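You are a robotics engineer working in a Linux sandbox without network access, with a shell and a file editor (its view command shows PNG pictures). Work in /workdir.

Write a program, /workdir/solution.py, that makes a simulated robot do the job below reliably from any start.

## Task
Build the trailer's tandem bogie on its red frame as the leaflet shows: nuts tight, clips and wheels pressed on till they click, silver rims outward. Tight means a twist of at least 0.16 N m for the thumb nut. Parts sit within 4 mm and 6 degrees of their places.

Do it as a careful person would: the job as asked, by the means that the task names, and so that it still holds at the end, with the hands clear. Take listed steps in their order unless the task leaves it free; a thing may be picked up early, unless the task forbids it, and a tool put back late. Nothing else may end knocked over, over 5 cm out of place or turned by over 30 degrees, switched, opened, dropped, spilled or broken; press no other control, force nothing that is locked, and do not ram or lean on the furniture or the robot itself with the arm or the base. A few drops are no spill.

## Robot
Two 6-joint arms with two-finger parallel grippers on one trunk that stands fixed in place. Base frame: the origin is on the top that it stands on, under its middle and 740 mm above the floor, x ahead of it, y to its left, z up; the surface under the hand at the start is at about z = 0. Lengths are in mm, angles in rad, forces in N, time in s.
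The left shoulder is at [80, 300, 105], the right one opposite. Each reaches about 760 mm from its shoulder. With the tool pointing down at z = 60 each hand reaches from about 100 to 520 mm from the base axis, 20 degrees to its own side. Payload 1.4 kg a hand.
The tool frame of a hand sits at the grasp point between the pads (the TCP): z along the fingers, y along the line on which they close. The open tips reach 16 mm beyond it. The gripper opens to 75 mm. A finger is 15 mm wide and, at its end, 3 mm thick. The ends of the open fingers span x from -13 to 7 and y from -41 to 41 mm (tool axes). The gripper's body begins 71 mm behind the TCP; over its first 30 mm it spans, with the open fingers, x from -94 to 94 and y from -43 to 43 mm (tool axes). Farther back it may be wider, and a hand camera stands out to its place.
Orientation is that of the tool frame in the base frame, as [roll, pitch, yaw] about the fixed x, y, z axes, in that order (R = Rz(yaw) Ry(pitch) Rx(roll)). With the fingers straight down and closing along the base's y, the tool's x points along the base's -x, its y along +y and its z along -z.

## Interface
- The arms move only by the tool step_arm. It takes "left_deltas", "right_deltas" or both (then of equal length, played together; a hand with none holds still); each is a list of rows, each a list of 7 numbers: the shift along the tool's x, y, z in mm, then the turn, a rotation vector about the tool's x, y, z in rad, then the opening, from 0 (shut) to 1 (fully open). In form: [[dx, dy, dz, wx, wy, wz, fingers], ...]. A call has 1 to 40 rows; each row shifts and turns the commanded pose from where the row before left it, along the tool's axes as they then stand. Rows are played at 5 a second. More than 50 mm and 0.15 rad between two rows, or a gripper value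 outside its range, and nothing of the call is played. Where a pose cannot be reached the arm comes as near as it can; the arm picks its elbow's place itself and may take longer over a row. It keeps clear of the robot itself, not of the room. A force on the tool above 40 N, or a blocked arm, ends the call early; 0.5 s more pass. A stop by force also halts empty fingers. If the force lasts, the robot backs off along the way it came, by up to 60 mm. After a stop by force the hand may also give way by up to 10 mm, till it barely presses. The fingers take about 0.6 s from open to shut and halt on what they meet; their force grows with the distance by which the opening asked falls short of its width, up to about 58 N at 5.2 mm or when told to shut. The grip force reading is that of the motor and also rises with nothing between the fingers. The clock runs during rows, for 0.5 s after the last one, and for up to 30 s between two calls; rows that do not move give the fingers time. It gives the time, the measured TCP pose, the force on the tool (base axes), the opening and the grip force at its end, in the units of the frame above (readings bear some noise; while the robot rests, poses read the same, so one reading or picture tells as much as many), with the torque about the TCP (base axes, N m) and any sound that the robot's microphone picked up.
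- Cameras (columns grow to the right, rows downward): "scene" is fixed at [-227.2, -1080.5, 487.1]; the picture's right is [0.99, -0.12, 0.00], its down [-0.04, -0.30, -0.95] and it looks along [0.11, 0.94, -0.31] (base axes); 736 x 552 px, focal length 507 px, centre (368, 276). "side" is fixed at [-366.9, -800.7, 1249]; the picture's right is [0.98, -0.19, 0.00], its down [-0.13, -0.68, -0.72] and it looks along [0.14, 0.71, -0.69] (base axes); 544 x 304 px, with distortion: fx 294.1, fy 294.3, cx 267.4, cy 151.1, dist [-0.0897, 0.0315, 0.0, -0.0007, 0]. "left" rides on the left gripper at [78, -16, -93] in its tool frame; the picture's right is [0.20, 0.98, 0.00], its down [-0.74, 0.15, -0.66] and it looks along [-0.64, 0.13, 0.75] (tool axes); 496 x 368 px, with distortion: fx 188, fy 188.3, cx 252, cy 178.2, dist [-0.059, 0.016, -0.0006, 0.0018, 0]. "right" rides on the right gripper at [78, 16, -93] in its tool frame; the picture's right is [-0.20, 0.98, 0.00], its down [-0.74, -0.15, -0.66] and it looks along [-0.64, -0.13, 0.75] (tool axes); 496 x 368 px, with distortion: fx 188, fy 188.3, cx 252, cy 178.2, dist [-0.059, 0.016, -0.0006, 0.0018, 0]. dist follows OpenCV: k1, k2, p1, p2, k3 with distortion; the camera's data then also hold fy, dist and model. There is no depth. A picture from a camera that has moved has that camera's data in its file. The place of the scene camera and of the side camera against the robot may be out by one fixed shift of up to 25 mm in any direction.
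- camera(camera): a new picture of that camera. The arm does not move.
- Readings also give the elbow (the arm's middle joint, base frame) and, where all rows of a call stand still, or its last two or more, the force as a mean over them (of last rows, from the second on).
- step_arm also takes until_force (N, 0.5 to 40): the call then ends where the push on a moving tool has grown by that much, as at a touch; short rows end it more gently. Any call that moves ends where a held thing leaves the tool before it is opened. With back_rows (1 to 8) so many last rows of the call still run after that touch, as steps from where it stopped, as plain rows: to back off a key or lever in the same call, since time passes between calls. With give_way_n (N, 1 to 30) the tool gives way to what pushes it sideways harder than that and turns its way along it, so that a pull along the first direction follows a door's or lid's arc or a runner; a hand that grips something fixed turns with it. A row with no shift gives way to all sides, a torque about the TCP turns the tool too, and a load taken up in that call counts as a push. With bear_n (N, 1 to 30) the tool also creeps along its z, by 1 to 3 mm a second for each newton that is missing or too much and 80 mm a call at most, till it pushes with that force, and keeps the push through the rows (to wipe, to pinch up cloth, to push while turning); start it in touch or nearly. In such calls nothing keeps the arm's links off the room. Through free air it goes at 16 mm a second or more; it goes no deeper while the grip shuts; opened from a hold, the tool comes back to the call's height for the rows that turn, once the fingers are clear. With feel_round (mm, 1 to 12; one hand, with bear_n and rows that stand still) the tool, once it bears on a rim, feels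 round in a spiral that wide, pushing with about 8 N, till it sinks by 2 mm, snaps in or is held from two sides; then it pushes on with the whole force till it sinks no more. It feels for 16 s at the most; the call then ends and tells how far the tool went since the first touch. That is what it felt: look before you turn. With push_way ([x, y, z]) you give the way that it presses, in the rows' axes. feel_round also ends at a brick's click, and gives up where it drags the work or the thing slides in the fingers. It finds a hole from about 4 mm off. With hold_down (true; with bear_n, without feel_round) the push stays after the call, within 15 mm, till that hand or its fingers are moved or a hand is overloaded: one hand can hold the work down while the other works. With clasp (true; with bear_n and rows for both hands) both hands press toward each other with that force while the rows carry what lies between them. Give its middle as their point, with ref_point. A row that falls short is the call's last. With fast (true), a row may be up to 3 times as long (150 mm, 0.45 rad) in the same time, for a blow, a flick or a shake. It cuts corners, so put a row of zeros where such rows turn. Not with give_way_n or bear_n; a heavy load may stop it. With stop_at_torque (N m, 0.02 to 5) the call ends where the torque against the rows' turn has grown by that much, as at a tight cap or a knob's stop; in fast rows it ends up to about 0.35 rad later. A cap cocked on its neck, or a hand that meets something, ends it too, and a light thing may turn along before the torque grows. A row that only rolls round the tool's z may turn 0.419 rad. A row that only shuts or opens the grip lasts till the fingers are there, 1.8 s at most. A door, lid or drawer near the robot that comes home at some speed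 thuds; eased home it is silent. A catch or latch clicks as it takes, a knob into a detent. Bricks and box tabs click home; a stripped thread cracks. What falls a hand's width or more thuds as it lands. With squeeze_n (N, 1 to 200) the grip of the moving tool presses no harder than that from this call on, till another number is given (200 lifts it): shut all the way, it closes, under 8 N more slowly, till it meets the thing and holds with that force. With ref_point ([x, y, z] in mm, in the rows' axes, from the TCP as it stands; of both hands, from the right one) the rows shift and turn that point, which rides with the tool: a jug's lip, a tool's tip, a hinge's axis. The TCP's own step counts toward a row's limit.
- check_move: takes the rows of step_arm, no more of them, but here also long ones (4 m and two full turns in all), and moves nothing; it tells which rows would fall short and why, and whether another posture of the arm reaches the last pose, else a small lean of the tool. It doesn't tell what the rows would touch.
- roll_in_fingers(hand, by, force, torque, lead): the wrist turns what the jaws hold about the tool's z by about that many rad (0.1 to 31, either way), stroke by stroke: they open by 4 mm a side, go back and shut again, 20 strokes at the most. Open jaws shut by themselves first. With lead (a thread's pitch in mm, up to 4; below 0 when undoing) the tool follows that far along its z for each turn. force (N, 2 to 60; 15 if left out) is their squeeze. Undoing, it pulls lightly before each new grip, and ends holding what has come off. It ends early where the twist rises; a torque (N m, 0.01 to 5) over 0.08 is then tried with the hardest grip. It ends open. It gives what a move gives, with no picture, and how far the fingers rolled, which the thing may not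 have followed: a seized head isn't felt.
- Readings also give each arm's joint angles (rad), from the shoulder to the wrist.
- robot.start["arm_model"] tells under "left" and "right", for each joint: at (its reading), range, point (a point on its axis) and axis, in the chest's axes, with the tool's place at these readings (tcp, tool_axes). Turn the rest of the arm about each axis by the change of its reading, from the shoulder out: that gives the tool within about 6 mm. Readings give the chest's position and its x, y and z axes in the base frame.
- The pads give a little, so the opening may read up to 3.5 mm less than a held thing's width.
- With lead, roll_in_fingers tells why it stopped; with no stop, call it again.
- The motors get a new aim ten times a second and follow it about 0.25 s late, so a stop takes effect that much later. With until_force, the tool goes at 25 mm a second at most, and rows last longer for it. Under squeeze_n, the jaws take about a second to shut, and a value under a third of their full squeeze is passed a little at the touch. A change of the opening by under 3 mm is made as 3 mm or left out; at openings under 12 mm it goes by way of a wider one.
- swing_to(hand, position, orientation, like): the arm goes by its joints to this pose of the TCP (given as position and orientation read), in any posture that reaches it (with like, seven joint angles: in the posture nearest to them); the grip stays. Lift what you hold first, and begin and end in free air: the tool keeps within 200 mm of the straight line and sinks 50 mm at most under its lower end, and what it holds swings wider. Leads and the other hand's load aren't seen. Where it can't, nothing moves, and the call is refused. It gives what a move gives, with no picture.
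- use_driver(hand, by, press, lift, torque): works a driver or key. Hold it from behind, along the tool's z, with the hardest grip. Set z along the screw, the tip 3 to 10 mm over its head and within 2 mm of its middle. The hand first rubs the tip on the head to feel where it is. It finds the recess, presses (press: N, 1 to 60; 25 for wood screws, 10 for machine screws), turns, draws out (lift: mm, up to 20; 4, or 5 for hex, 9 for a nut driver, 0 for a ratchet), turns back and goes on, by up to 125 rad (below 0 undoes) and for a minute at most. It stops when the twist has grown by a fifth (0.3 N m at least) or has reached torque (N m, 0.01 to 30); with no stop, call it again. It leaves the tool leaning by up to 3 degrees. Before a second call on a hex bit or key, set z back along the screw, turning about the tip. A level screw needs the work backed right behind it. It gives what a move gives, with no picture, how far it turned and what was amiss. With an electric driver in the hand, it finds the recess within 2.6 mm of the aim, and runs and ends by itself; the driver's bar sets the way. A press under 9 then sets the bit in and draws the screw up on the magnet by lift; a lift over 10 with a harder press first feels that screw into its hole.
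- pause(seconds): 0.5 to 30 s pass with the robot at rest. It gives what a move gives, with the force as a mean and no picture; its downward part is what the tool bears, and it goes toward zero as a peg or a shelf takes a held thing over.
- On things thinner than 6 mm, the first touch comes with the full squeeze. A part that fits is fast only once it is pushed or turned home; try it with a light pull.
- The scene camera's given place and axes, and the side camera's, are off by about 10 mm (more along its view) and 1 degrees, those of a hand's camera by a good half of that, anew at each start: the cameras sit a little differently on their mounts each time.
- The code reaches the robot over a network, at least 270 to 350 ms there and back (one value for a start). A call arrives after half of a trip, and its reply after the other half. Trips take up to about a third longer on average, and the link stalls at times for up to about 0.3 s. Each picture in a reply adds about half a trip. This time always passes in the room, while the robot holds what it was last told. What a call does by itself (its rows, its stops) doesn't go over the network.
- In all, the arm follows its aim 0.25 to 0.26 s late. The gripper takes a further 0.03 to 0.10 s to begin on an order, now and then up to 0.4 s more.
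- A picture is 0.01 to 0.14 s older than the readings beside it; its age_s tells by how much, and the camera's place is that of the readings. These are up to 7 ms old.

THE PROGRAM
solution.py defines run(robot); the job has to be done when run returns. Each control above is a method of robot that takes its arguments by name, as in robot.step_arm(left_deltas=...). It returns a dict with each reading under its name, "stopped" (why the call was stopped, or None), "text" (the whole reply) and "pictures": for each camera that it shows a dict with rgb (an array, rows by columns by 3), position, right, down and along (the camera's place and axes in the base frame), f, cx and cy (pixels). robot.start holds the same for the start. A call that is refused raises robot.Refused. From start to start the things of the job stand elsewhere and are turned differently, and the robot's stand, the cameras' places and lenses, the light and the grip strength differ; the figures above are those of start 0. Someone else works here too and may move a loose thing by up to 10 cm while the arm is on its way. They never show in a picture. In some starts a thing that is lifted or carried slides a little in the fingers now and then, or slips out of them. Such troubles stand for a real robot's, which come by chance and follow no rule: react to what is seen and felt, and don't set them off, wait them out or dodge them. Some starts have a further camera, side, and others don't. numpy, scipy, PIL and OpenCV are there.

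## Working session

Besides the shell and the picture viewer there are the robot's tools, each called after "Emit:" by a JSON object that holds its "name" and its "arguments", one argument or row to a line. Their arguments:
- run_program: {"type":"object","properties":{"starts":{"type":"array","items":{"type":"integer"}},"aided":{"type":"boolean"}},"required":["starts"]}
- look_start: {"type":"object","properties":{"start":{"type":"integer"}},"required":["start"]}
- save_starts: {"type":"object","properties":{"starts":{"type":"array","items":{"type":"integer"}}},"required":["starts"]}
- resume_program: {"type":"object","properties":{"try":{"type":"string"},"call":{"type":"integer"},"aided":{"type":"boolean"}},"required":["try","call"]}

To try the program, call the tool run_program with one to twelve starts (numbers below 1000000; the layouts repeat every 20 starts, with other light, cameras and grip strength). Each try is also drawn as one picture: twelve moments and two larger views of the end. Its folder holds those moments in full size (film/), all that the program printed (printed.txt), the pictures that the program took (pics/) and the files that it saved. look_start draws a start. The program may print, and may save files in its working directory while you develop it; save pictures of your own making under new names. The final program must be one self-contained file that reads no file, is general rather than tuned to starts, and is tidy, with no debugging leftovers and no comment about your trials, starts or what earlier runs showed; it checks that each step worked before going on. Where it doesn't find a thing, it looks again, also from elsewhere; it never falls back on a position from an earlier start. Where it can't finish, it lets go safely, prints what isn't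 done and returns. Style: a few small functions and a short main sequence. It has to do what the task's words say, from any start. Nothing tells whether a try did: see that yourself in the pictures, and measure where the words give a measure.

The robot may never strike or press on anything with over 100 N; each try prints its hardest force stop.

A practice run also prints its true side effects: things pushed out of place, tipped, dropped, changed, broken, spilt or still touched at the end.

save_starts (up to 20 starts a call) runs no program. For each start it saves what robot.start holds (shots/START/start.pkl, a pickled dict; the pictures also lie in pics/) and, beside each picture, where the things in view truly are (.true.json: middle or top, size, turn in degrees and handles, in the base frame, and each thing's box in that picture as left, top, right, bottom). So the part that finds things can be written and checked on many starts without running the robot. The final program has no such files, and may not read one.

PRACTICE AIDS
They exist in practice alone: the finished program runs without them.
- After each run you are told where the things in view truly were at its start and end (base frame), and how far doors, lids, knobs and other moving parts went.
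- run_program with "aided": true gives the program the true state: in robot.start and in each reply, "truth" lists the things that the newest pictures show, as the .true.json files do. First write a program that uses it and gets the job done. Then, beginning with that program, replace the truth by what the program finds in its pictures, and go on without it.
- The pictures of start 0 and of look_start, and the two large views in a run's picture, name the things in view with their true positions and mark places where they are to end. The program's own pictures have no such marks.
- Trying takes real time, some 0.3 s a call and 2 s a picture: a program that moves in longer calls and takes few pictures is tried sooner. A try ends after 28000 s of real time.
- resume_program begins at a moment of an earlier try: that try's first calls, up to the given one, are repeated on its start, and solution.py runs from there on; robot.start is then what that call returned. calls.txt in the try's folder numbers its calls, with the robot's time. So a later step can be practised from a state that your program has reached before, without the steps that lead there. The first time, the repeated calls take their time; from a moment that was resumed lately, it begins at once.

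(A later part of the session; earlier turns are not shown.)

```bash
cd /workdir; cat src/j_steps*
```

```text
# ---------------------------------------------------------------- looking, picking, mounting

def look_round(bench, arm, point, radius, sides):
    """Pictures of a place from about these sides."""
    bench.use(arm)
    views = []
    for side in sides:
        tool = viewpoint(bench, arm, point, radius, unit(Z + side), views)
        with shunning(bench, arm, tool):
            arm.travel(bench.room(), tool, None if arm.part else WIDEST)
        views.append(arm.look())
    return views


@contextmanager
def shunning(bench, arm, tool):
    """Keeps the arm away, from now on, from a pose at which a step goes wrong."""
    try:
        yield
    except Trouble:
        bench.shunned.append((arm, tool))
        raise


def lose(bench, part):
    """Gives up what was known of a part's place."""
    bench.parts.remove(part)
    bench.last_seen = place(part.pose) * [1, 1, 0] if part.quality >= SURE else None
    for arm in bench.arms:
        arm.part = None if arm.part is part else arm.part
    raise Trouble(f"the {part.kind.name} isn't where it was")


def dismiss(bench, part):
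    """Takes what looked like a part for something else."""
    bench.mistaken.append((WASHER.shape, part.pose))
    lose(bench, part)


def search(bench, kind):
    """Looks for a missing part: round where it was last seen, or else over the whole table."""
    point, bench.last_seen = bench.last_seen, None
    if point is not None:
        views = look_round(bench, bench.nearest_arm(point), point, 140, (.5 * Y, -.5 * Y, -.5 * X, .5 * X))
    else:
        views, bench.standard = [], max(bench.standard - .025, .42)
        for arm in bench.arms:
            bench.use(arm)
            for q in mirrored(arm, shaken(4)):
                with suppress(Trouble):
                    arm.travel(bench.room(), arm.tool(q), 0)
                views.append(arm.look())
    bench.search(kind, views, True)
    bench.forget([(kind.shape, part.pose) for part in bench.loose(kind)])
    log("searched", kind.name, [(show(part.pose), round(part.quality, 2)) for part in bench.loose(kind)])  #D
    if point is None and not bench.loose(kind):
        bench.mistaken = []


def least_quality(bench, part, found):
    """How well a part has to fit from close by. A stud or an edge can look much like a washer on its rim."""
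    kind, at_seat = part.kind, bench.seat_under(found) is not None
    if kind is WASHER and abs(found.pose[2, 2]) < .7:
        return 1 if at_seat else SURE
    if part.quality >= SURE and length(place(found.pose) - place(part.pose)) < 8:
        return .3
    return SURE if kind is WASHER else .42 if at_seat or kind is WHEEL else bench.standard


def inspect(bench, arm, part):
    """Takes a part's pose from close by."""
    kind, point = part.kind, place(part.pose)
    side = unit(part.pose[:3, 2 if kind is WHEEL else 0] * [1, 1, 0] + .01 * Y) * (1.3 if kind is WHEEL else .8)
    inward = np.cross(Z, side) * np.sign(np.cross(side, Z) @ point)
    sides = (side, -side, inward) if kind.shape.radius < 20 else (side, -side)
    views, screens = look_round(bench, arm, point, kind.shape.radius, sides), bench.near(point, part)
    found = refit(part, views, screens)
    log("inspect", kind.name, arm.side, show(found.pose), round(found.quality, 2), place(found.pose) - point)  #D
    others = bench.things(part) if bench.seat_under(found) is None else []
    if not distinct([found], others, least_quality(bench, part, found)):
        dismiss(bench, part)
    part.pose = turned_to(kind, found.pose, part.pose[:3, 2])
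    if kind is WHEEL:
        turn_silver_up(part, views, screens)
        if part.silver < .4:
            turn_silver_up(part, look_round(bench, arm, point, 90, (3 * side, -3 * side)), screens)
    part.quality = max(part.quality, found.quality)
    part.seen_by.append(arm)


def pick(bench, arm, part, tool, grasp):
    """Grips a loose part."""
    kind, grip, screens = part.kind, inv(part.pose) @ tool, bench.near(place(part.pose), part)
    hover = shift(max(apply(part.pose, kind.shape.corners)[:, 2].max() + 28 - tool[2, 3], 25) * Z) @ tool
    arm.travel(bench.room(), hover, grasp.width + CLEARANCE)
    arm.settle(hover, 2)
    for view in views_of(place(part.pose), [arm.look()], screens, 1):
        doubt = doubts((1.5, 1.5, .6), (.5, .5, .1 if kind.round and abs(part.pose[2, 2]) > .9 else 2))
        T, quality = presence(kind.shape, part.pose, [view], screens, doubt)
        log("hover", kind.name, round(quality, 2), difference(T, part.pose)[:3], difference(T, part.pose)[3:] / DEG, show(tool))  #D
        if quality > .3:
            part.pose, tool = T, T @ grip
        elif not part.tries:
            part.tries = 1
            raise Trouble(f"the {kind.name} has moved")
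    left = arm.creep(tool, -Z, 7)
    if left > kind.play[0]:
        raise Trouble("the fingers met something")
    arm.settle(shift(max(left, 0) * Z) @ tool, 1.2, 3)
    planned = inv(grip @ shift(PAD) @ turn(X, -grasp.slant) @ shift(-PAD))
    held = nudge(planned, difference(inv(arm.pose) @ part.pose, inv(grip)) * [1, 0, 1, 0, 1, 0])
    arm.grip(0)
    log("gripped", round(left, 1), arm.opening, difference(held, planned)[:3])  #D
    if not grasp.width - (9 if grasp.slant else 4) < arm.opening < grasp.width + 1.5:
        if kind is AXLE and grasp.width < arm.opening < 15:
            part.pose, part.seen_by = part.pose @ turn(Z, 30 * DEG), [arm]
        arm.grip(grasp.width + CLEARANCE)
        raise Trouble(f"the grip on the {kind.name} is wrong")
    arm.part, arm.held, arm.taken, arm.grasp = part, held, held, grasp
    part.tries, part.quality = 0, 1
    bench.homes.append((kind, part.pose))


def ease_off(bench, arm):
    """Draws a nut, clip or wheel that was gripped on its seat off gently; one that holds on stays there."""
    part, kind, seat = arm.part, arm.part.kind, bench.seat_under(arm.part)
    if kind in FASTENINGS and seat is not None:
        out = unit(entry(kind, bench.frame @ kind.seats[seat]))
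        if not arm.draws(arm.pose, out, 36 if kind is WHEEL else 7):
            bench.put(let_go(bench, arm), seat, kind is not NUT)
            suspect_next(bench)
            raise Trouble(f"the {kind.name} holds")


def fetch(bench, kind):
    """Picks up the next part of a kind; returns the arm that holds it."""
    while bench.loose(kind):
        part, arm, tool, grasp = choose_pick(bench, kind)
        if tool is None:
            part.tries += 1
            if part.tries > 4:
                dismiss(bench, part)
            if part.seen_by:
                bench.trim()
        elif arm in part.seen_by:
            bench.use(arm)
            part.seen_by = []
            with shunning(bench, arm, tool):
                pick(bench, arm, part, tool, grasp)
            ease_off(bench, arm)
            return arm
        inspect(bench, arm, part)
    raise Trouble(f"no {kind.name} is to be seen")


def seek_frame(bench, arm):
    """Takes the frame's pose anew, from several sides."""
    views = look_round(bench, arm, place(bench.frame), 170, (.5 * Y, -.5 * Y, -.5 * X))
    bogie, rough = bench.bogie(), find_frame(views)
    starts = [bench.frame, rough if rough[:3, 0] @ bench.frame[:3, 0] > 0 else rough @ turn(Z, np.pi)]
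    starts += [climb(bogie, T, views, doubts((8, 8, 2), (2, 2, 4))) for T in starts]
    sightings, doubt = [(bogie, view) for view in views], doubts((9, 9, .5), (.2, .2, 4))
    T, share, _ = fullest(refine(sightings, T, doubt, flattened(T), (7, 5, 4, 3, 2, 2), load_of(arm)) for T in starts)
    log("sought", round(share, 2), difference(T, bench.frame)[:3], difference(T, bench.frame)[3:] / DEG)  #D
    if share > .35:
        bench.frame_sought = bench.step
        if length(difference(T, bench.frame) / doubts((4, 4, 20), (20, 20, 1.5))) > 1:
            bench.move_frame(flattened(T))


def load_of(arm):
    return [(arm.part.kind.shape, arm.pose @ arm.held)] if arm.part else []


def locate_frame(bench, arm, view):
    """The frame's pose as this picture has it; where that is in doubt, the frame is sought anew."""
    sightings, doubt = [(bench.bogie(), view)], doubts((3, 3, 1.2), (.3, .3, 1.5))
    screens = load_of(arm) + [(p.kind.shape, p.pose) for p in bench.parts if not p.checked and p is not arm.part
                              and length(place(p.pose) - place(bench.frame)) < 230]
    T, share, _ = refine(sightings, bench.frame, doubt, None, (6, 4, 3, 2), screens)
    if share < .62:
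        starts = [T, *nudge(bench.frame, box((-6, 0, 6), (-6, 0, 6)) @ np.eye(6)[:2])]
        T, share = best_fit(sightings, starts, doubt, bench.frame, screens, .006)
    move = difference(T, bench.frame) * [1, 1, 0, 0, 0, 1]
    log("frame", round(share, 2), difference(T, bench.frame)[:3], difference(T, bench.frame)[3:] / DEG)  #D
    if share < .43 + .17 * ramp(length(move / doubts(1, .5)), 4, 8) and bench.step > bench.frame_sought + 1:
        seek_frame(bench, arm)
        raise Trouble("the frame may have moved")
    bench.move_frame(nudge(bench.frame, move * .7 * ramp(share, .5, .65)))
    return T if share > .4 else bench.frame


def reach_in(bench, arm, grip, opening, play=4):
    """Lowers the hand to a tool pose that is given from the frame; returns the frame's pose as the hand sees it."""
    bench.use(arm)
    over = shift(max(88 - grip[2, 3], 24) * Z)
    with shunning(bench, arm, bench.frame @ grip):
        arm.travel(bench.room(), over @ bench.frame @ grip, opening)
        frame = locate_frame(bench, arm, arm.look())
        arm.settle(over @ frame @ grip)
        if arm.creep(frame @ grip, -Z, 5) > play:
            raise Trouble("the fingers met something")
    return frame


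def make_room(bench):
    """Drags the bare frame a little way, if the wheels would have no room where it stands."""
    site = choose_site(bench)
    if site is not None:
        arm, grip = choose_hold(bench, site)
        reach_in(bench, arm, grip, 28)
        arm.grip(0)
        grip = inv(bench.frame) @ arm.pose
        arm.creep(site @ grip, unit(place(site @ grip) - place(arm.pose)), 8)
        arm.relax()
        bench.move_frame(flattened(arm.pose @ inv(grip)))
        log("dragged", arm.opening, arm.force, difference(bench.frame, site) / doubts(1, 1))  #D
        arm.grip(28)
        seek_frame(bench, arm)


def measure_load(arm, view):
    """Takes from a picture how the part sits in the fingers; a small one's distance counts in full once it has slid."""
    shape, own, near = arm.part.kind.shape, copy(view), np.arange(-6, 7, 3)
    own.pose = arm.mount
    swing, toll = .6 if shape is AXLE.shape else 3, .012 if shape is WHEEL.shape else .02
    starts = [climb(shape, arm.held, [own], doubts((3, .2, 2), (.1, 2.3 * swing, .1)))]
    starts += list(shift(box(near, [0], near)) @ arm.held)
    T, _ = best_fit([(shape, own)], starts, doubts((3, .3, 3), (.5, swing, .5)), arm.held, toll=toll)
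    log("load", round(_, 2), difference(T, arm.held)[:3], difference(T, arm.held)[3:] / DEG, arm.opening)  #D
    slide, sight = place(T) - place(arm.taken), unit(place(T) - place(arm.mount))
    trust = max(ramp(shape.radius, 0, 45), ramp(length(np.cross(slide, sight)), 1.5, 3))
    arm.held = shift((trust - 1) * (slide @ sight) * sight) @ T


def check_load(bench, arm, gone=False):
    """Notices when the part has left the fingers."""
    if arm.part and (gone or arm.opening < 4):
        arm.part.pose = arm.pose @ arm.held
        lose(bench, arm.part)


def let_go(bench, arm):
    part, arm.part = arm.part, None
    arm.relax()
    part.pose = arm.pose @ arm.held
    if arm.opening > WIDEST - 3:  # the fingers leave out so small a change, unless it follows a hard squeeze
        arm.grip(0, 27)
    arm.grip(arm.grasp.width + CLEARANCE)
    return part


def lay_down(bench, arm):
    """Lets go just above the table, where the part comes to rest."""
    part = let_go(bench, arm)
    part.pose = levelled(part.kind, part.pose)
    arm.rise(bench.room())


def set_down(bench, arm, tool):
    """Lays the held part on the table, to be gripped anew."""
    kind, hover = arm.part.kind, shift(25 * Z) @ tool
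    arm.travel(bench.room(), hover)
    check_load(bench, arm)
    measure_load(arm, arm.look())
    arm.settle(hover, 2)
    fingers = apply(tool, finger_points(arm.grasp.width + CLEARANCE))
    lowest = min(bottom(kind.shape, tool @ arm.held), fingers[:, 2].min())
    arm.creep(shift(-(lowest + 1) * Z) @ tool, -Z, 4)
    lay_down(bench, arm)


def lies_flat(part):
    return part.kind is WHEEL and abs(part.pose[2, 2]) > .75


def stand_up(bench, wheel):
    """Stands a flat wheel on its tread. It is too wide to be gripped, but wedges between the open fingers."""
    arm, tool, tipping = choose_tipping(bench, wheel)
    bench.use(arm)
    wheel.seen_by = []
    with shunning(bench, arm, tool):
        arm.travel(bench.room(), shift(35 * Z) @ tool, WIDEST)
        arm.settle(shift(35 * Z) @ tool, 1.5)
        if arm.creep(tool, -Z, 7) > 5:
            raise Trouble("the fingers met something")
        arm.settle(tool, 1.2, 3)
        arm.creep(tool @ shift(13 * X), tool[:3, 0], 3)
        arm.grip(0, 15)
        log("wedged", arm.opening)  #D
        arm.part, arm.held, arm.grasp = wheel, inv(tool @ shift(9 * X)) @ wheel.pose, Grip(WIDEST, False, 0)
        arm.taken, wheel.bound = arm.held, bench.free_seats(WHEEL)[0]
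        arm.travel(bench.room(), tipping[0])
        check_load(bench, arm)
    arm.follow(arm.solved(tipping[1:]))
    lay_down(bench, arm)


def line_up(bench, arm, goal, away):
    """Holds the part off its goal on the frame, by pictures of both; returns the tool pose for the goal."""
    tool = bench.frame @ goal @ inv(arm.held)
    for _ in range(3):
        arm.settle(shift(away) @ tool, 1.5)
        check_load(bench, arm)
        view = arm.look()
        measure_load(arm, view)
        tool, before = locate_frame(bench, arm, view) @ goal @ inv(arm.held), tool
        if length(place(tool) - place(before)) < 4:
            break
    return tool


# Rounds of offsets at which a part feels for its seat: the real part counts the first way, the imaginary the second.
FEELS = dict.fromkeys(KINDS, [(0, 2.2, -2.2), (0, 4.4, -4.4, 2j, -2j),
                              (0, 3 + 2j, 3 - 2j, -3 + 2j, -3 - 2j, 6.6, -6.6)])
FEELS[CLIP] = [(0, 1 + 1.3j, 1 - 1.3j), (0, 2, 2.6j, -2.6j), (0, 2 + 2j, 2 - 2j, -2, 4j, -4j)]
FEELS[AXLE] = [(0, 2j, -2j), (0, 2, -2, 2 + 2j, 2 - 2j), (0, -2 + 2j, -2 - 2j, 4, -4)]


def feeling_ways(bench, arm, goal):
    """The two nudges by which the held part feels for its seat: along the line of sight, and across it.

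    But a clip, which must keep its place along the axle, goes inward, and an axle turns by degrees."""
    kind, pose = arm.part.kind, bench.frame @ goal
    out, sight = unit(entry(kind, pose)), place(pose) - place(pose @ inv(arm.held) @ arm.mount)
    along = {CLIP: -goal[0, 3] * bench.frame[:3, 0], AXLE: pose[:3, 2], WHEEL: -sight}.get(kind, sight)
    across = unit(np.cross(along, out))
    return np.r_[0 * Z, DEG * Z] if kind is AXLE else np.r_[np.cross(out, across), 0 * Z], np.r_[across, 0 * Z]


def lead_in(bench, arm, seat, tool):
    """Brings the held part on to its seat as far as it goes without force, feeling for the way if need be."""
    kind, goal = arm.part.kind, inv(bench.frame) @ tool @ arm.held
    raised = length(place(goal) - place(kind.seats[seat]))
    out, reach = unit(entry(kind, bench.frame @ goal)), kind.entry - raised
    arm.travel(bench.room(), shift(out * reach) @ tool)
    axle = bare_axle(bench, seat) if kind is CLIP else None
    if axle and not sits(bench, axle, axle.pose, arm.look(), 0):
        check_seated(bench, axle, 0)
        arm.travel(bench.room(), shift(out * reach) @ tool)
    for offsets in FEELS[kind]:
        tool, back = line_up(bench, arm, goal, out * reach), reach
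        first, second = feeling_ways(bench, arm, goal)
        for offset in offsets:
            aimed = nudge(tool @ arm.held, offset.real * first + offset.imag * second) @ inv(arm.held)
            arm.settle(shift(out * back) @ aimed)
            left = arm.creep(aimed, -out, 3)
            if kind is AXLE and left > kind.play[1]:
                log("stuck", round(left, 1)); arm.look()  #D
                arm.press(-12 * Z, PAD)
                left = arm.creep(aimed, -out, 3)
            log("led in", kind.name, seat, offset, round(left + raised, 1), difference(arm.pose, aimed)[:3], arm.force, show(tool))  #D
            if left + raised < kind.play[1]:
                return
            arm.relax()
            back = min(left + 6, reach)
            if not arm.draws(aimed, out, back):
                log("caught")  #D
                return
        arm.creep(shift(out * reach) @ tool, out, 6)
    arm.grasp = arm.grasp._replace(mounts=False)
    raise Trouble(f"the {kind.name} doesn't go on")


def deliver(bench, arm):
    """Takes the held part to its seat, or to a stop on the way."""
    seat, tool = choose_drop(bench, arm)
    with shunning(bench, arm, tool):
        if seat is None:
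            return set_down(bench, arm, tool)
        arm.sounds = ""
        lead_in(bench, arm, seat, tool)
    bench.put(let_go(bench, arm), seat, "snap" in arm.sounds)


# ---------------------------------------------------------------- fastening and checking

def meets_twist(arm, path, torque):
    """Turns the hand along a path; returns whether a twist of that much stopped it."""
    try:
        arm.follow(path, stop_at_torque=torque)
    except Trouble as trouble:
        if "torque" not in str(trouble):
            raise
        return True
    return False


def screw(bench, nut):
    """Turns a nut down its stud, stroke by stroke, and at last slowly with a hard grip; returns whether it is tight.

    A nut that turns without end is upside down."""
    arm, tools = choose_stroke(bench, nut)
    grips, down, wide = inv(bench.frame) @ shift(2 * Z) @ tools, False, NUT.widths[0] + CLEARANCE
    for stroke in range(8 * 48 // len(tools) + 2):
        if stroke % 4 == 0:
            tools = reach_in(bench, arm, grips[0], wide) @ grips
        path = arm.solved(tools)
        arm.settle(tools[0], 1.2, 3)
        arm.grip(0, 200 if down else 20)
        if arm.opening < 18:
            arm.grip(wide)
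            return False
        slowly = np.linspace(path[:-1], path[1:], 4, axis=1)[:6, 1:].reshape(-1, 6)
        opening, start = arm.opening, arm.pose  #D
        stopped = meets_twist(arm, slowly, .3) if down else meets_twist(arm, path[1:], .15)
        log("stroke", down, stopped, round(length(untwist(inv(start) @ arm.pose)[3:]) / DEG), opening, arm.opening, arm.torque, arm.force, difference(arm.pose @ shift(PAD), start @ shift(PAD))[:3])  #D
        arm.relax()
        arm.grip(wide)
        if down and stopped:
            return True
        down = stopped
        arm.follow(path[length(path - arm.q).argmin()::-1])
    nut.seat, nut.pose = None, nut.pose @ FLIP
    return False


def press(bench, clip):
    """Presses a clip home with the shut fingertips, harder and harder; returns whether it clicked.

    One that doesn't click sits off its place, and has to be put on anew."""
    arm, grip = choose_press(bench, clip)
    arm.sounds = ""
    tool = reach_in(bench, arm, shift(-5 * Z) @ grip, 0, 10) @ shift(-5 * Z) @ grip
    for force in (22, 28, 33, 37, 44):
        if "snap" not in arm.sounds and length(difference(arm.pose @ shift(TIP), tool @ shift(TIP))[:3]) < 8:
            log("press", force, difference(arm.pose @ shift(TIP), tool @ shift(TIP))[:3], arm.force)  #D
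            with suppress(Trouble):
                arm.press(-force * Z, TIP)
    log("pressed", difference(arm.pose @ shift(TIP), tool @ shift(TIP))[:3], arm.sounds)  #D
    if "snap" in arm.sounds:
        bench.suspects = []
    else:
        clip.seat = None
    return "snap" in arm.sounds


def pinch(bench, wheel):
    """Presses a wheel home between the fingers, against the spring; returns whether it clicked.

    One that fails twice may be the wrong way round, and has to come off."""
    arm, grip = choose_pinch(bench, wheel)
    arm.sounds = ""
    reach_in(bench, arm, grip, WIDEST)
    for squeeze in (25, 25, 35, 35, 45, 45, 200, 200):
        if "snap" not in arm.sounds:
            arm.grip(0, squeeze)
            log("pinched", squeeze, arm.opening, arm.sounds)  #D
    arm.grip(WIDEST)
    if "snap" not in arm.sounds and wheel.tries > 1:
        wheel.seat, wheel.silver, wheel.tries = None, 0, 0
    return "snap" in arm.sounds


FASTENINGS = {NUT: screw, CLIP: press, WHEEL: pinch}


def sits(bench, part, seat, view, slack):
    """Whether a picture shows a part within some slack of its seat, rather than farther out or elsewhere."""
    kind, screens = part.kind, bench.near(place(seat), part)
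    poses = shift(np.outer([*range(0, slack + 1, 3), slack + 6], unit(entry(kind, seat)))) @ seat
    *within, (_, beyond) = fits = [presence(kind.shape, T, [view], screens, doubts(1.5, 1.5)) for T in poses]
    log("SEATED", kind.name, part.seat, *[(round(float(q), 2), difference(T, seat)[:3].round().tolist()) for T, q in fits])  #D
    least = max(.48 if kind in (WASHER, CLIP) else .34, beyond - .06)
    return any(quality > least and length(difference(T, expected) / doubts((5, 5, 3.5), 6)) < 1
               for (T, quality), expected in zip(within, poses))


def check_seated(bench, part, slack):
    """Looks whether a part sits on its seat, in doubt from two more sides; if not, it is loose."""
    arm, kind = bench.busy, part.kind
    arm.rise(bench.room())
    for side in (None, .7 * bench.frame[:3, 0], -.7 * bench.frame[:3, 0]):
        view = arm.look() if side is None else look_round(bench, arm, place(part.pose), kind.shape.radius, [side])[0]
        if sits(bench, part, locate_frame(bench, arm, view) @ kind.seats[part.seat], view, slack):
            return
    if not part.fast:
        part.seat, part.checked = None, False
        raise Trouble(f"the {kind.name} isn't on its seat")


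def bare_axle(bench, seat):
    """The axle under a clip's seat, unless its other clip holds it already."""
    held = any(part.kind is CLIP and part.fast and part.seat % 2 == seat % 2 for part in bench.parts)
    return None if held else next(part for part in bench.parts if part.kind is AXLE and part.seat == seat % 2)


def secure(bench, part):
    """Fastens a part that has been put on, if need be, and checks it."""
    fasten = FASTENINGS.get(part.kind)
    if fasten and not part.fast and part.tries < 4:
        if part.tries:
            check_seated(bench, part, 6)
        part.tries += 1
        part.fast = fasten(bench, part)
        if not part.fast:
            raise Trouble(f"the {part.kind.name} isn't fast")
    check_seated(bench, part, 0)
    part.checked = True


# ---------------------------------------------------------------- the job

PATIENCE = 50  # steps without a further part in place


def advance(bench, kind):
    """Takes the next step with the parts of a kind."""
    if bench.busy and bench.busy.part:
        return deliver(bench, bench.busy)
    for part in sorted(bench.parts, key=lambda part: KINDS.index(part.kind)):
        if part.seat is not None and not part.checked:
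            return secure(bench, part)
    if bench.last_seen is not None or not bench.loose(kind):
        search(bench, kind)
    for wheel in filter(lies_flat, bench.loose(kind)):
        if wheel.tries < 6:
            if not wheel.seen_by:
                return inspect(bench, bench.nearest_arm(place(wheel.pose)), wheel)
            wheel.tries += 1
            return stand_up(bench, wheel)
    deliver(bench, fetch(bench, kind))


def recover(bench, arm, trouble):
    """Takes the strain off an arm after a step has gone wrong, and lifts it clear."""
    with suppress(Trouble):
        arm.relax()
        check_load(bench, arm, "left the tool" in str(trouble))
    with suppress(Trouble):
        if not arm.part and arm.fingers < arm.opening - 2:
            arm.grip(arm.opening + CLEARANCE)
        arm.rise(bench.room())


def suspect_next(bench):
    """Has the next of the clips that may have popped pressed home again."""
    if bench.suspects:
        clip = bench.suspects.pop(0)
        clip.fast, clip.checked, clip.tries = False, False, 1
        log("POPPED", clip.seat)  #D


def heed_pop(bench, arm, clips):
    """After a pop, the clips are suspect, the nearest to the hand first."""
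    point, arm.popped = arm.popped, None
    if point is not None:
        bench.suspects = sorted(clips, key=lambda clip: length(place(clip.pose) - point))
        suspect_next(bench)


def attempt(bench, step, *arguments):
    """Takes a step; returns whether it worked."""
    bench.step += 1
    clips = [part for part in bench.parts if part.kind is CLIP and part.fast]
    checkpoint(bench, (bench.unfinished() or [WHEEL])[0])  #D
    try:
        step(bench, *arguments)
        return True
    except Exception as trouble:
        log("TROUBLE", trouble, *([] if isinstance(trouble, Trouble) else ["CRASH", traceback.format_exc()]))  #D
        print(f"Step {bench.step} didn't work: {trouble}")
        if isinstance(trouble, NoRoom):
            bench.trim()
        if bench.busy:
            recover(bench, bench.busy, trouble)
        troubled()  #D
        return False
    finally:
        for arm in bench.arms:
            heed_pop(bench, arm, clips)


def insist(bench, step, times):
    """Takes a step till it works, some times at most; returns whether it did."""
    return any(attempt(bench, step) for _ in range(times))


def check_rims(bench):
    """Looks at the wheels from both sides of the bogie; one that shows its dark side doesn't count as done."""
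    for wheels in WHEEL.seats.reshape(2, 2, 4, 4):
        T = bench.frame @ wheels.mean(0)
        view = look_round(bench, bench.nearest_arm(place(T)), place(T), 130, [3 * T[:3, 2]])[0]
        for part in bench.parts:
            if part.kind is WHEEL and part.checked and part.pose[:3, 2] @ T[:3, 2] > 0:
                log("rim", part.seat, round(shine(part.pose, view, []), 2))  #D
                part.fast = part.fast and shine(part.pose, view, []) > -.2


def withdraw(bench):
    """Lays down what is still held, and parks the arms."""
    arm = bench.busy
    if arm and arm.part:
        arm.grasp = arm.grasp._replace(mounts=False)
        deliver(bench, arm)
    bench.use(None)


def build(bench):
    insist(bench, make_room, 3)
    record, last_step = 0, PATIENCE
    while bench.unfinished() and bench.step < last_step:
        attempt(bench, advance, bench.unfinished()[0])
        if (done := sum(part.checked for part in bench.parts)) > record:
            record, last_step = done, bench.step + PATIENCE
    attempt(bench, check_rims)
    insist(bench, withdraw, 5)


def report(bench):
    undone = bench.unfinished() + [part.kind for part in bench.parts if part.kind in FASTENINGS and not part.fast]
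    names = [kind.name + "s" for kind in KINDS if kind in undone]
    print("Not done: " + ", ".join(names) if names else "The bogie is built.")


def run(robot):
    bench = Bench(robot)
    if insist(bench, Bench.look_over, 3):
        build(bench)
    report(bench)
```

```bash
cd /workdir; cat src/i_planning*
```

```text
# ---------------------------------------------------------------- choosing grips

DOWN = turn(Y, np.pi)
RELAY, HOPELESS = 12, 60
Grip = namedtuple("Grip", "width mounts slant")
STROKE_STEP = 7.5 * DEG
WEDGE = shift([21, 0, -9]) @ DOWN @ shift(-TIP)
TOPPLES = {-2: 3, -1: .7, 0: 0, 1: .7, 2: 3}


def hand_costs(bench, arm, room, tools, widths, play):
    """What it costs to grip or let go at a row of tool poses, and the poses, raised where the fingers need it."""
    cost, tools = arm.strain(tools), tools.copy()
    for other, T in bench.shunned:
        alike = (length(place(tools) - place(T)) < 25) & ((tools[:, :3, :3] * T[:3, :3]).sum((1, 2)) > 2.93)
        cost += 8 * (alike & (other is arm))
    k = np.isfinite(cost)
    lift, crowding = room.crowding(tools[k], np.broadcast_to(widths, cost.shape)[k])
    cost[k] += np.where(lift <= play, crowding + lift / 3, np.inf)
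    tools[k, 2, 3] += lift
    return cost, tools


def grip_costs(bench, arm, room, kind, poses, grips, widths, usable, play):
    """For each pose of a part and each grip: the cost and the tool pose of the best way that its symmetry allows."""
    sunk = shift(np.outer(bottom(kind.shape, poses).clip(None, 0), Z))[:, None, None]
    tools = (inv(sunk) @ poses[:, None, None])[:, None] @ kind.symmetries[:, None, None] @ grips
    cost = np.full(tools.shape[:-2], np.inf)
    k = usable & (tools[..., 2, 2] < -.35) & (abs(tools[..., 2, 1]) < .72)
    cost[k], tools[k] = hand_costs(bench, arm, room, tools[k], np.broadcast_to(widths[:, None], k.shape)[k], play)
    cost += 25 * tools[..., 2, 1] ** 2
    best = cost.argmin(1)[:, None]
    return np.take_along_axis(cost, best, 1)[:, 0], sunk @ np.take_along_axis(tools, best[..., None, None], 1)[:, 0]


def seat_costs(bench, arm, room, kind, seats, grips, widths, usable):
    """The same for mounting a part, which has to come to its seat from the right side."""
    poses = bench.frame @ kind.seats[seats]
    cost, tools = grip_costs(bench, arm, room, kind, poses, grips, widths, usable, kind.play[1] - 2)
    for k, pose in enumerate(poses):
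        away = shift(entry(kind, pose))
        cost[k] += arm.strain(away @ tools[k], 10) * (1 if kind is CLIP else .5)
        cost[k] += (2 - above(room.near, apply(away @ pose, kind.shape.skin(400)[0])).min()).clip(0) * 2
    return cost, tools


def entry(kind, seat):
    """From a seat to where a part begins its way onto it."""
    return kind.entry * (seat[:3, 2] if kind is WHEEL else Z)


def free_spots(taken, radius):
    """Bare places on the table, well apart, the roomiest and most central first."""
    gaps = cv2.distanceTransform((taken == 0).astype(np.uint8), cv2.DIST_L2, 5)
    points = box(np.arange(170, 480, 10), np.arange(-360, 361, 10), [0])
    gap = gaps[tuple((points[:, :2] - MAP_CORNER).astype(int).T)]
    order = np.argsort(length(points - 270 * X) / 2 - gap.clip(0, radius + 30) * 3)
    spots = []
    for point in points[order][gap[order] > 25]:
        if len(spots) < 10 and all(length(point - other) > 65 for other in spots):
            spots.append(point)
    return spots


class Plan:
    """What each grip on a kind of part still costs on its way to each free seat, if need be by way of the table."""

    def __init__(self, bench, kind):
        self.bench, self.kind, self.seats = bench, kind, bench.free_seats(kind)
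        self.stops = np.zeros((0, 4, 4))
        self.onward = self.mount_costs(self.seats, [])
        if bench.margin and (self.onward.min((1, 2, 3)) > HOPELESS - RELAY - 5).any():
            raise NoRoom(f"no room to put the {kind.name} on")

    def mount_costs(self, seats, taken):
        """The costs by seat, arm, grip and approach, with some further seats taken."""
        bench, kind = self.bench, self.kind
        things = bench.things(*bench.loose(kind)) + [(kind.shape, bench.frame @ kind.seats[k]) for k in taken]
        room, mounting = Room(bench.terrain, things), kind.usable & (np.arange(len(kind.grips)) < 2)[:, None]
        return np.stack([seat_costs(bench, arm, room, kind, seats, kind.grips, kind.widths, mounting)[0]
                         for arm in bench.arms], 1)

    def urgency(self):
        """How much dearer each seat gets if it is left till last."""
        last = [self.mount_costs([k], set(self.seats) - {k}).min() for k in self.seats]
        return (np.minimum(last, HOPELESS) - self.onward.min((1, 2, 3))).clip(0, 30)

    def pick_costs(self, arm, room, poses):
        kind = self.kind
        return grip_costs(self.bench, arm, room, kind, poses, kind.grips, kind.widths, kind.usable, kind.play[0])

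    def add_stops(self):
        """Allows for setting the part down, and gripping it anew."""
        kind, room, stops, risks = self.kind, self.bench.room(), [], []
        seats = self.bench.frame @ kind.seats[self.seats]
        taken = np.maximum(room.wide, widened(stamp([(kind.shape, shift(entry(kind, T)) @ T) for T in seats]), 25))
        for spot, (k, rest) in itertools.product(free_spots(taken, kind.shape.radius), enumerate(kind.rests)):
            flat = kind.round and abs(rest[2, 2]) > .9
            poses = lying(*spot[:2], np.arange(0, 360, 360 if flat else 20) * DEG) @ levelled(kind, rest)
            poses = poses[(above(taken, apply(poses, kind.shape.skin(400)[0]) * [1, 1, 0]) == 0).all(1)]
            stops.append(poses)
            risks += [RELAY + (0 if k == 0 else 20 if kind.round else 4)] * len(poses)
        if risks:
            picks = np.stack([np.concatenate([self.pick_costs(arm, room, poses)[0] for poses in stops if len(poses)])
                              for arm in self.bench.arms], 1)
            drops = np.min([np.roll(picks, k, -1) + cost for k, cost in self.topples().items()], 0)
            for _ in range(3):
                self.values = (picks + self.onward[:, None]).min((2, 3, 4)) + risks
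                self.onward = np.minimum(self.onward, (drops + self.values[..., None, None, None]).min(1))
            self.stops = np.concatenate(stops)

    def topples(self):
        """By how many steps of approach a part may be let go aslant, and at what cost."""
        return {0: 0} if self.kind in (WHEEL, AXLE) else TOPPLES


def choose_pick(bench, kind):
    """The part, arm, tool pose and grip of the best next pick; the last two are None where there is no grip."""
    plan, parts = Plan(bench, kind), bench.loose(kind)
    picks = [[plan.pick_costs(arm, bench.room(part), part.pose[None]) for arm in bench.arms] for part in parts]
    costs = np.array([[cost[0] + (arm is not bench.busy) * .3 for (cost, _), arm in zip(row, bench.arms)]
                      for row in picks])
    entries = np.array([place(T) + entry(kind, T) for T in bench.frame @ kind.seats[plan.seats]])
    near = np.array([length(entries - place(part.pose)) < 2.6 * kind.shape.radius for part in parts])
    delay = 6 * (near.sum(0) - near) - plan.urgency()
    for widen in (plan.add_stops, None):
        totals = (costs[:, None] + plan.onward).clip(0, HOPELESS)
        best = totals.min((2, 3, 4))
        p, s = min(zip(*linear_sum_assignment(best)), key=lambda pair: best[pair] + delay[pair])
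        if best[p, s] < RELAY + 5 or not widen:
            break
        widen()
    log("choose", kind.name, best.round(1).tolist(), "stops", len(plan.stops), delay[p].round(), p, plan.seats[s])  #D
    part, (a, g, k) = parts[p], np.unravel_index(totals[p, s].argmin(), totals.shape[2:])
    part.bound, cost = plan.seats[s], costs[p, a, g, k] if best[p, s] < HOPELESS else np.inf
    options = [(cost - 4, bench.arms[a], picks[p][a][1][0, g, k], Grip(kind.widths[g], g < 2, 0))]
    cost, *pick = min(options + (awkward_picks(bench, part) if cost > 15 else []), key=lambda option: option[0])
    log("picking", round(options[0][0] + 4, 1), round(cost, 1), cost != options[0][0], pick[2])  #D
    return part, *(pick if cost < HOPELESS else (bench.nearest_arm(place(part.pose)), None, None))


def awkward_picks(bench, part):
    """Costs, arms, tool poses and grips for a part that offers no proper grip.

    They are a little off the usual ones, or aslant, which will do to lay the part down elsewhere."""
    kind, room, options = part.kind, bench.room(part), []
    offsets = [(T, 0) for s in (-1, 1) for T in (shift(4 * s * X), turn(Y, 3 * s * DEG))]
    offsets += [(turn(X, slant), slant) for slant in np.array([-45, -30, -15, 15, 30, 45]) * DEG]
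    for arm, (offset, slant) in itertools.product(bench.arms, offsets):
        grips, widths = kind.grips @ shift(PAD) @ offset @ shift(-PAD), kind.widths + 5 * bool(slant)
        cost, tools = grip_costs(bench, arm, room, kind, part.pose[None], grips, widths, kind.usable, 5)
        _, g, k = np.unravel_index(cost.argmin(), cost.shape)
        grasp = Grip(widths[g], g < 2 and not slant, slant)
        options.append((cost[0, g, k] + 45 * slant ** 2 + g // 2 * 2, arm, tools[0, g, k], grasp))
    return options


def choose_drop(bench, arm):
    """Where the held part goes: its seat and the tool pose there, or None and a tool pose over the table."""
    part, grip, width = arm.part, inv(arm.held), np.array([arm.grasp.width])
    kind, room = part.kind, bench.room()
    mounts = arm.grasp.mounts and kind is bench.unfinished()[0]
    direct, tool = seat_costs(bench, arm, room, kind, [part.bound], grip[None, None], width, mounts)
    if direct.item() < RELAY + 5:
        return part.bound, tool[0, 0, 0]
    plan = Plan(bench, kind)
    plan.add_stops()
    if len(plan.stops):
        steps, extra = np.array(list(plan.topples().items())).T
        grips = grip @ shift(PAD) @ turn(Y, steps * 2 * np.pi / APPROACHES) @ shift(-PAD)
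        cost, tools = grip_costs(bench, arm, room, kind, plan.stops, grips[None], width, True, 8)
        cost = cost[:, 0] + extra + plan.values[plan.seats.index(part.bound), :, None].clip(0, HOPELESS)
        n, k = np.unravel_index(cost.argmin(), cost.shape)
        log("drop", round(direct.item(), 1), round(cost[n, k], 1), show(plan.stops[n]), steps[k])  #D
        if cost[n, k] < direct.item():
            return None, tools[n, 0, k]
    if np.isinf(direct.item()):
        raise NoRoom(f"no place for the {kind.name}")
    return part.bound, tool[0, 0, 0]


def choose_tipping(bench, wheel):
    """An arm, its tool pose beside a flat wheel, and the tool poses that tip the wheel upright over a free spot."""
    plan, room, options = Plan(bench, WHEEL), bench.room(wheel), []
    plan.add_stops()
    around, angles = turn(Z, np.arange(0, 360, 10) * DEG), np.linspace(0, 84, 13) * DEG
    heights = 43 * np.sin(angles) + 13 * np.cos(angles) + 6 + 16 * ramp(angles, 60 * DEG, 84 * DEG)
    spots = shift(place(plan.stops[plan.stops[:, 2, 2] > .9]) * [1, 1, 0])
    paths = (spots[:, None] @ around).reshape(-1, 1, 4, 4) @ shift(np.outer(heights, Z)) @ turn(Y, -angles) @ WEDGE
    tight = (7 - above(room.wide, apply(paths, BODY_POINTS)).min((1, 2))).clip(0)
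    beside = wheel.pose @ (SAME if wheel.pose[2, 2] > 0 else FLIP) @ around @ shift(9 * X) @ WEDGE
    for arm in bench.arms if len(paths) else ():
        first, tools = hand_costs(bench, arm, room, beside, WIDEST - 9, 6)
        first += hand_costs(bench, arm, room, tools @ shift(13 * X), WIDEST - 9, 2)[0]
        then = arm.strain(paths).max(1) + 2 * tight
        options.append((first.min() + then.min(), arm, tools[first.argmin()], paths[then.argmin()]))
    cost, *best = min(options, key=lambda option: option[0], default=[np.inf])
    log("tipping", round(cost, 1), len(spots), *([show(best[1]), show(best[2][-1])] if best else []))  #D
    if cost > HOPELESS:
        raise NoRoom("no room to stand the wheel up")
    return best


def viewpoint(bench, arm, point, radius, wanted, earlier):
    """A tool pose from which the camera sees a point well: from about a wanted side, and not as before."""
    room = bench.room()
    yaw, tilt, gap = box(np.arange(0, 360, 15) * DEG, np.arange(-45, 46, 15) * DEG, (0, 25, 60, 110)).T
    tools = shift(point) @ turn(Z, yaw) @ DOWN @ turn(Y, tilt) @ shift(-np.outer(gap + 45 + .6 * radius, Z) - 10 * X)
    cost, tools = hand_costs(bench, arm, room, shift(-12 * Z) @ tools, WIDEST - CLEARANCE, 0)
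    tools = shift(12 * Z) @ tools
    sights = unit(place(tools @ arm.mount) - point)
    rays = point + sights[:, None] * np.arange(radius + 10, 150, 5)[:, None]
    cost = cost + gap / 25 - 8 * sights @ wanted + 5 * (above(room.known, rays) < 0).any(1)
    cost += 10 * ramp((above(bench.terrain, rays) < 0).sum(1), 1, 5)
    cost += 15 * ramp(above(room.berth, apply(tools, BODY_POINTS)).min(1), 15, -10)
    for view in earlier:
        cost += 8 * ramp(sights @ unit(place(view.pose) - point), .7, 1)
    if np.isinf(cost.min()):
        raise NoRoom("no view of it")
    return tools[cost.argmin()]


def choose_stroke(bench, nut):
    """The arm and the tool poses for the longest easy clockwise stroke on a nut."""
    room, options = bench.room(nut), []
    for arm, tilt in itertools.product(bench.arms, np.arange(-40, 41, 10) * DEG):
        tools = shift(place(nut.pose)) @ turn(Z, -np.arange(96) * STROKE_STEP) @ DOWN @ turn(Y, tilt) @ shift(-PAD)
        cost, _ = hand_costs(bench, arm, room, tools, NUT.widths[0], 0)
        good = (cost[1:] < 6.5) & (cost[:-1] < 6.5) & (abs(np.diff(arm.joints(tools), axis=0)).max(1) < .5)
        for first in range(48):
            steps = min(np.argmin(np.r_[good[first:], False]), 28)
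            stroke = slice(first, first + steps + 1)
            merit = np.log(steps + 1e-3) * 3 - cost[stroke].mean() - 4 * abs(tilt) - .3 * (arm is not bench.busy)
            options.append((merit, steps, arm, tools[stroke]))
    _, steps, arm, tools = max(options, key=lambda option: option[0])
    log("stroke", arm.side, steps, round(_, 1), show(tools[0]))  #D
    if steps < 3:
        raise NoRoom("no room to turn the nut")
    return arm, tools


def cheapest(bench, room, tools, width, extra):
    """The best arm and tool pose of several, the pose given from the frame."""
    costs = np.array([hand_costs(bench, arm, room, tools, width, 0)[0] + extra + (arm is not bench.busy)
                      for arm in bench.arms])
    a, k = np.unravel_index(costs.argmin(), costs.shape)
    log("cheapest", bench.arms[a].side, round(costs.min(), 1), show(tools[k]))  #D
    if np.isinf(costs.min()):
        raise NoRoom("no room for the hand")
    return bench.arms[a], inv(bench.frame) @ tools[k]


def choose_press(bench, clip):
    """The arm and tool pose that have the shut fingertips over a clip, and the soft wrist right above them.

    Fingers whose backs face the brake drum keep off it."""
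    yaw, tilt = box(np.arange(0, 360, 15) * DEG, np.arange(-29, -4, 4) * DEG).T
    tools = turn(Z, yaw) @ DOWN @ turn(Y, tilt) @ shift(-TIP)
    outward = bench.frame[:3, 0] * np.sign(CLIP.seats[clip.seat, 0, 3])
    facing = ramp(-tools[:, :3, 0] @ outward, -.2, .6)
    tools = shift(place(clip.pose) + 12 * Z - 3 * np.outer(facing, outward)) @ tools
    return cheapest(bench, bench.room(clip), tools, 0, 25 * abs(tilt + (13 + 6 * facing) * DEG) + 15 * facing)


def choose_pinch(bench, wheel):
    """The arm and tool pose that have one finger outside a wheel and the other behind the spring, beside the axle."""
    flip, tilt, aside = box((0, np.pi), np.arange(-50, 51, 5) * DEG, (13.2, 15, 17)).T
    middle = wheel.pose @ shift(-15.5 * Z) @ turn(X, np.pi / 2) @ turn(Z, flip)
    tools = middle @ turn(Y, tilt) @ shift(-np.outer(aside, X) - 9 * Z)
    return cheapest(bench, bench.room(), tools, WIDEST - CLEARANCE, aside / 2 + 3 * abs(tilt))


def choose_site(bench):
    """A pose of the frame near its own that leaves the wheels a free way on to the axles; None if its own does."""
    moves = box(np.arange(-44, 45, 4), np.arange(-44, 45, 4), np.arange(-10, 11, 5) * DEG)
    moves = moves[(abs(length(moves[:, :2]) - 29) < 14) | ~moves.any(1)]
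    sites = nudge(bench.frame, moves @ np.eye(6)[[0, 1, 5]]).astype(np.float32)
    ways = [shift(k * entry(WHEEL, T)) @ T for T in WHEEL.seats for k in (0, .5, 1)]
    wheels = apply(sites, np.concatenate([apply(T, WHEEL.shape.skin(400)[0]) for T in ways]))
    plate = apply(sites, box(np.linspace(-55, 55, 23), np.linspace(-125, 125, 51), [0]))
    others = np.maximum(bench.terrain, stamp(bench.things()[1:]))
    cost = length(moves[:, :2]) / 50 + 4 * abs(moves[:, 2]) + 3.2 * moves.any(1)
    cost += 14 * ramp(apply(sites, place(np.array(ways)))[..., 0].max(1), 505, 605)
    for margin, toll in (0, 4), (4, 2), (9, 1):
        cost += toll * ramp(-above(widened(bench.terrain, margin), wheels).min(1), -2, 4)
        cost += toll * ramp((above(widened(others, margin), plate) < 0).sum(1), 0, 4)
    log("site", round(cost[~moves.any(1)][0], 1), round(cost.min(), 1), moves[cost.argmin()] / [1, 1, DEG])  #D
    return sites[cost.argmin()].astype(float) if moves[cost.argmin()].any() else None


def choose_hold(bench, site):
    """The arm and tool pose that grip the frame's middle cross member, and can take it to a site."""
    flip, tilt, aside = box((0, np.pi), np.arange(-45, 21, 5) * DEG, np.arange(-12, 13, 4)).T
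    grips = turn(Z, flip) @ DOWN @ shift(np.outer(aside, X) - 18 * Z) @ turn(Y, tilt) @ shift(-PAD)
    extra = np.min([arm.strain(site @ grips) for arm in bench.arms], 0) + abs(aside) / 8
    return cheapest(bench, bench.room(), bench.frame @ grips, 14, extra)
```

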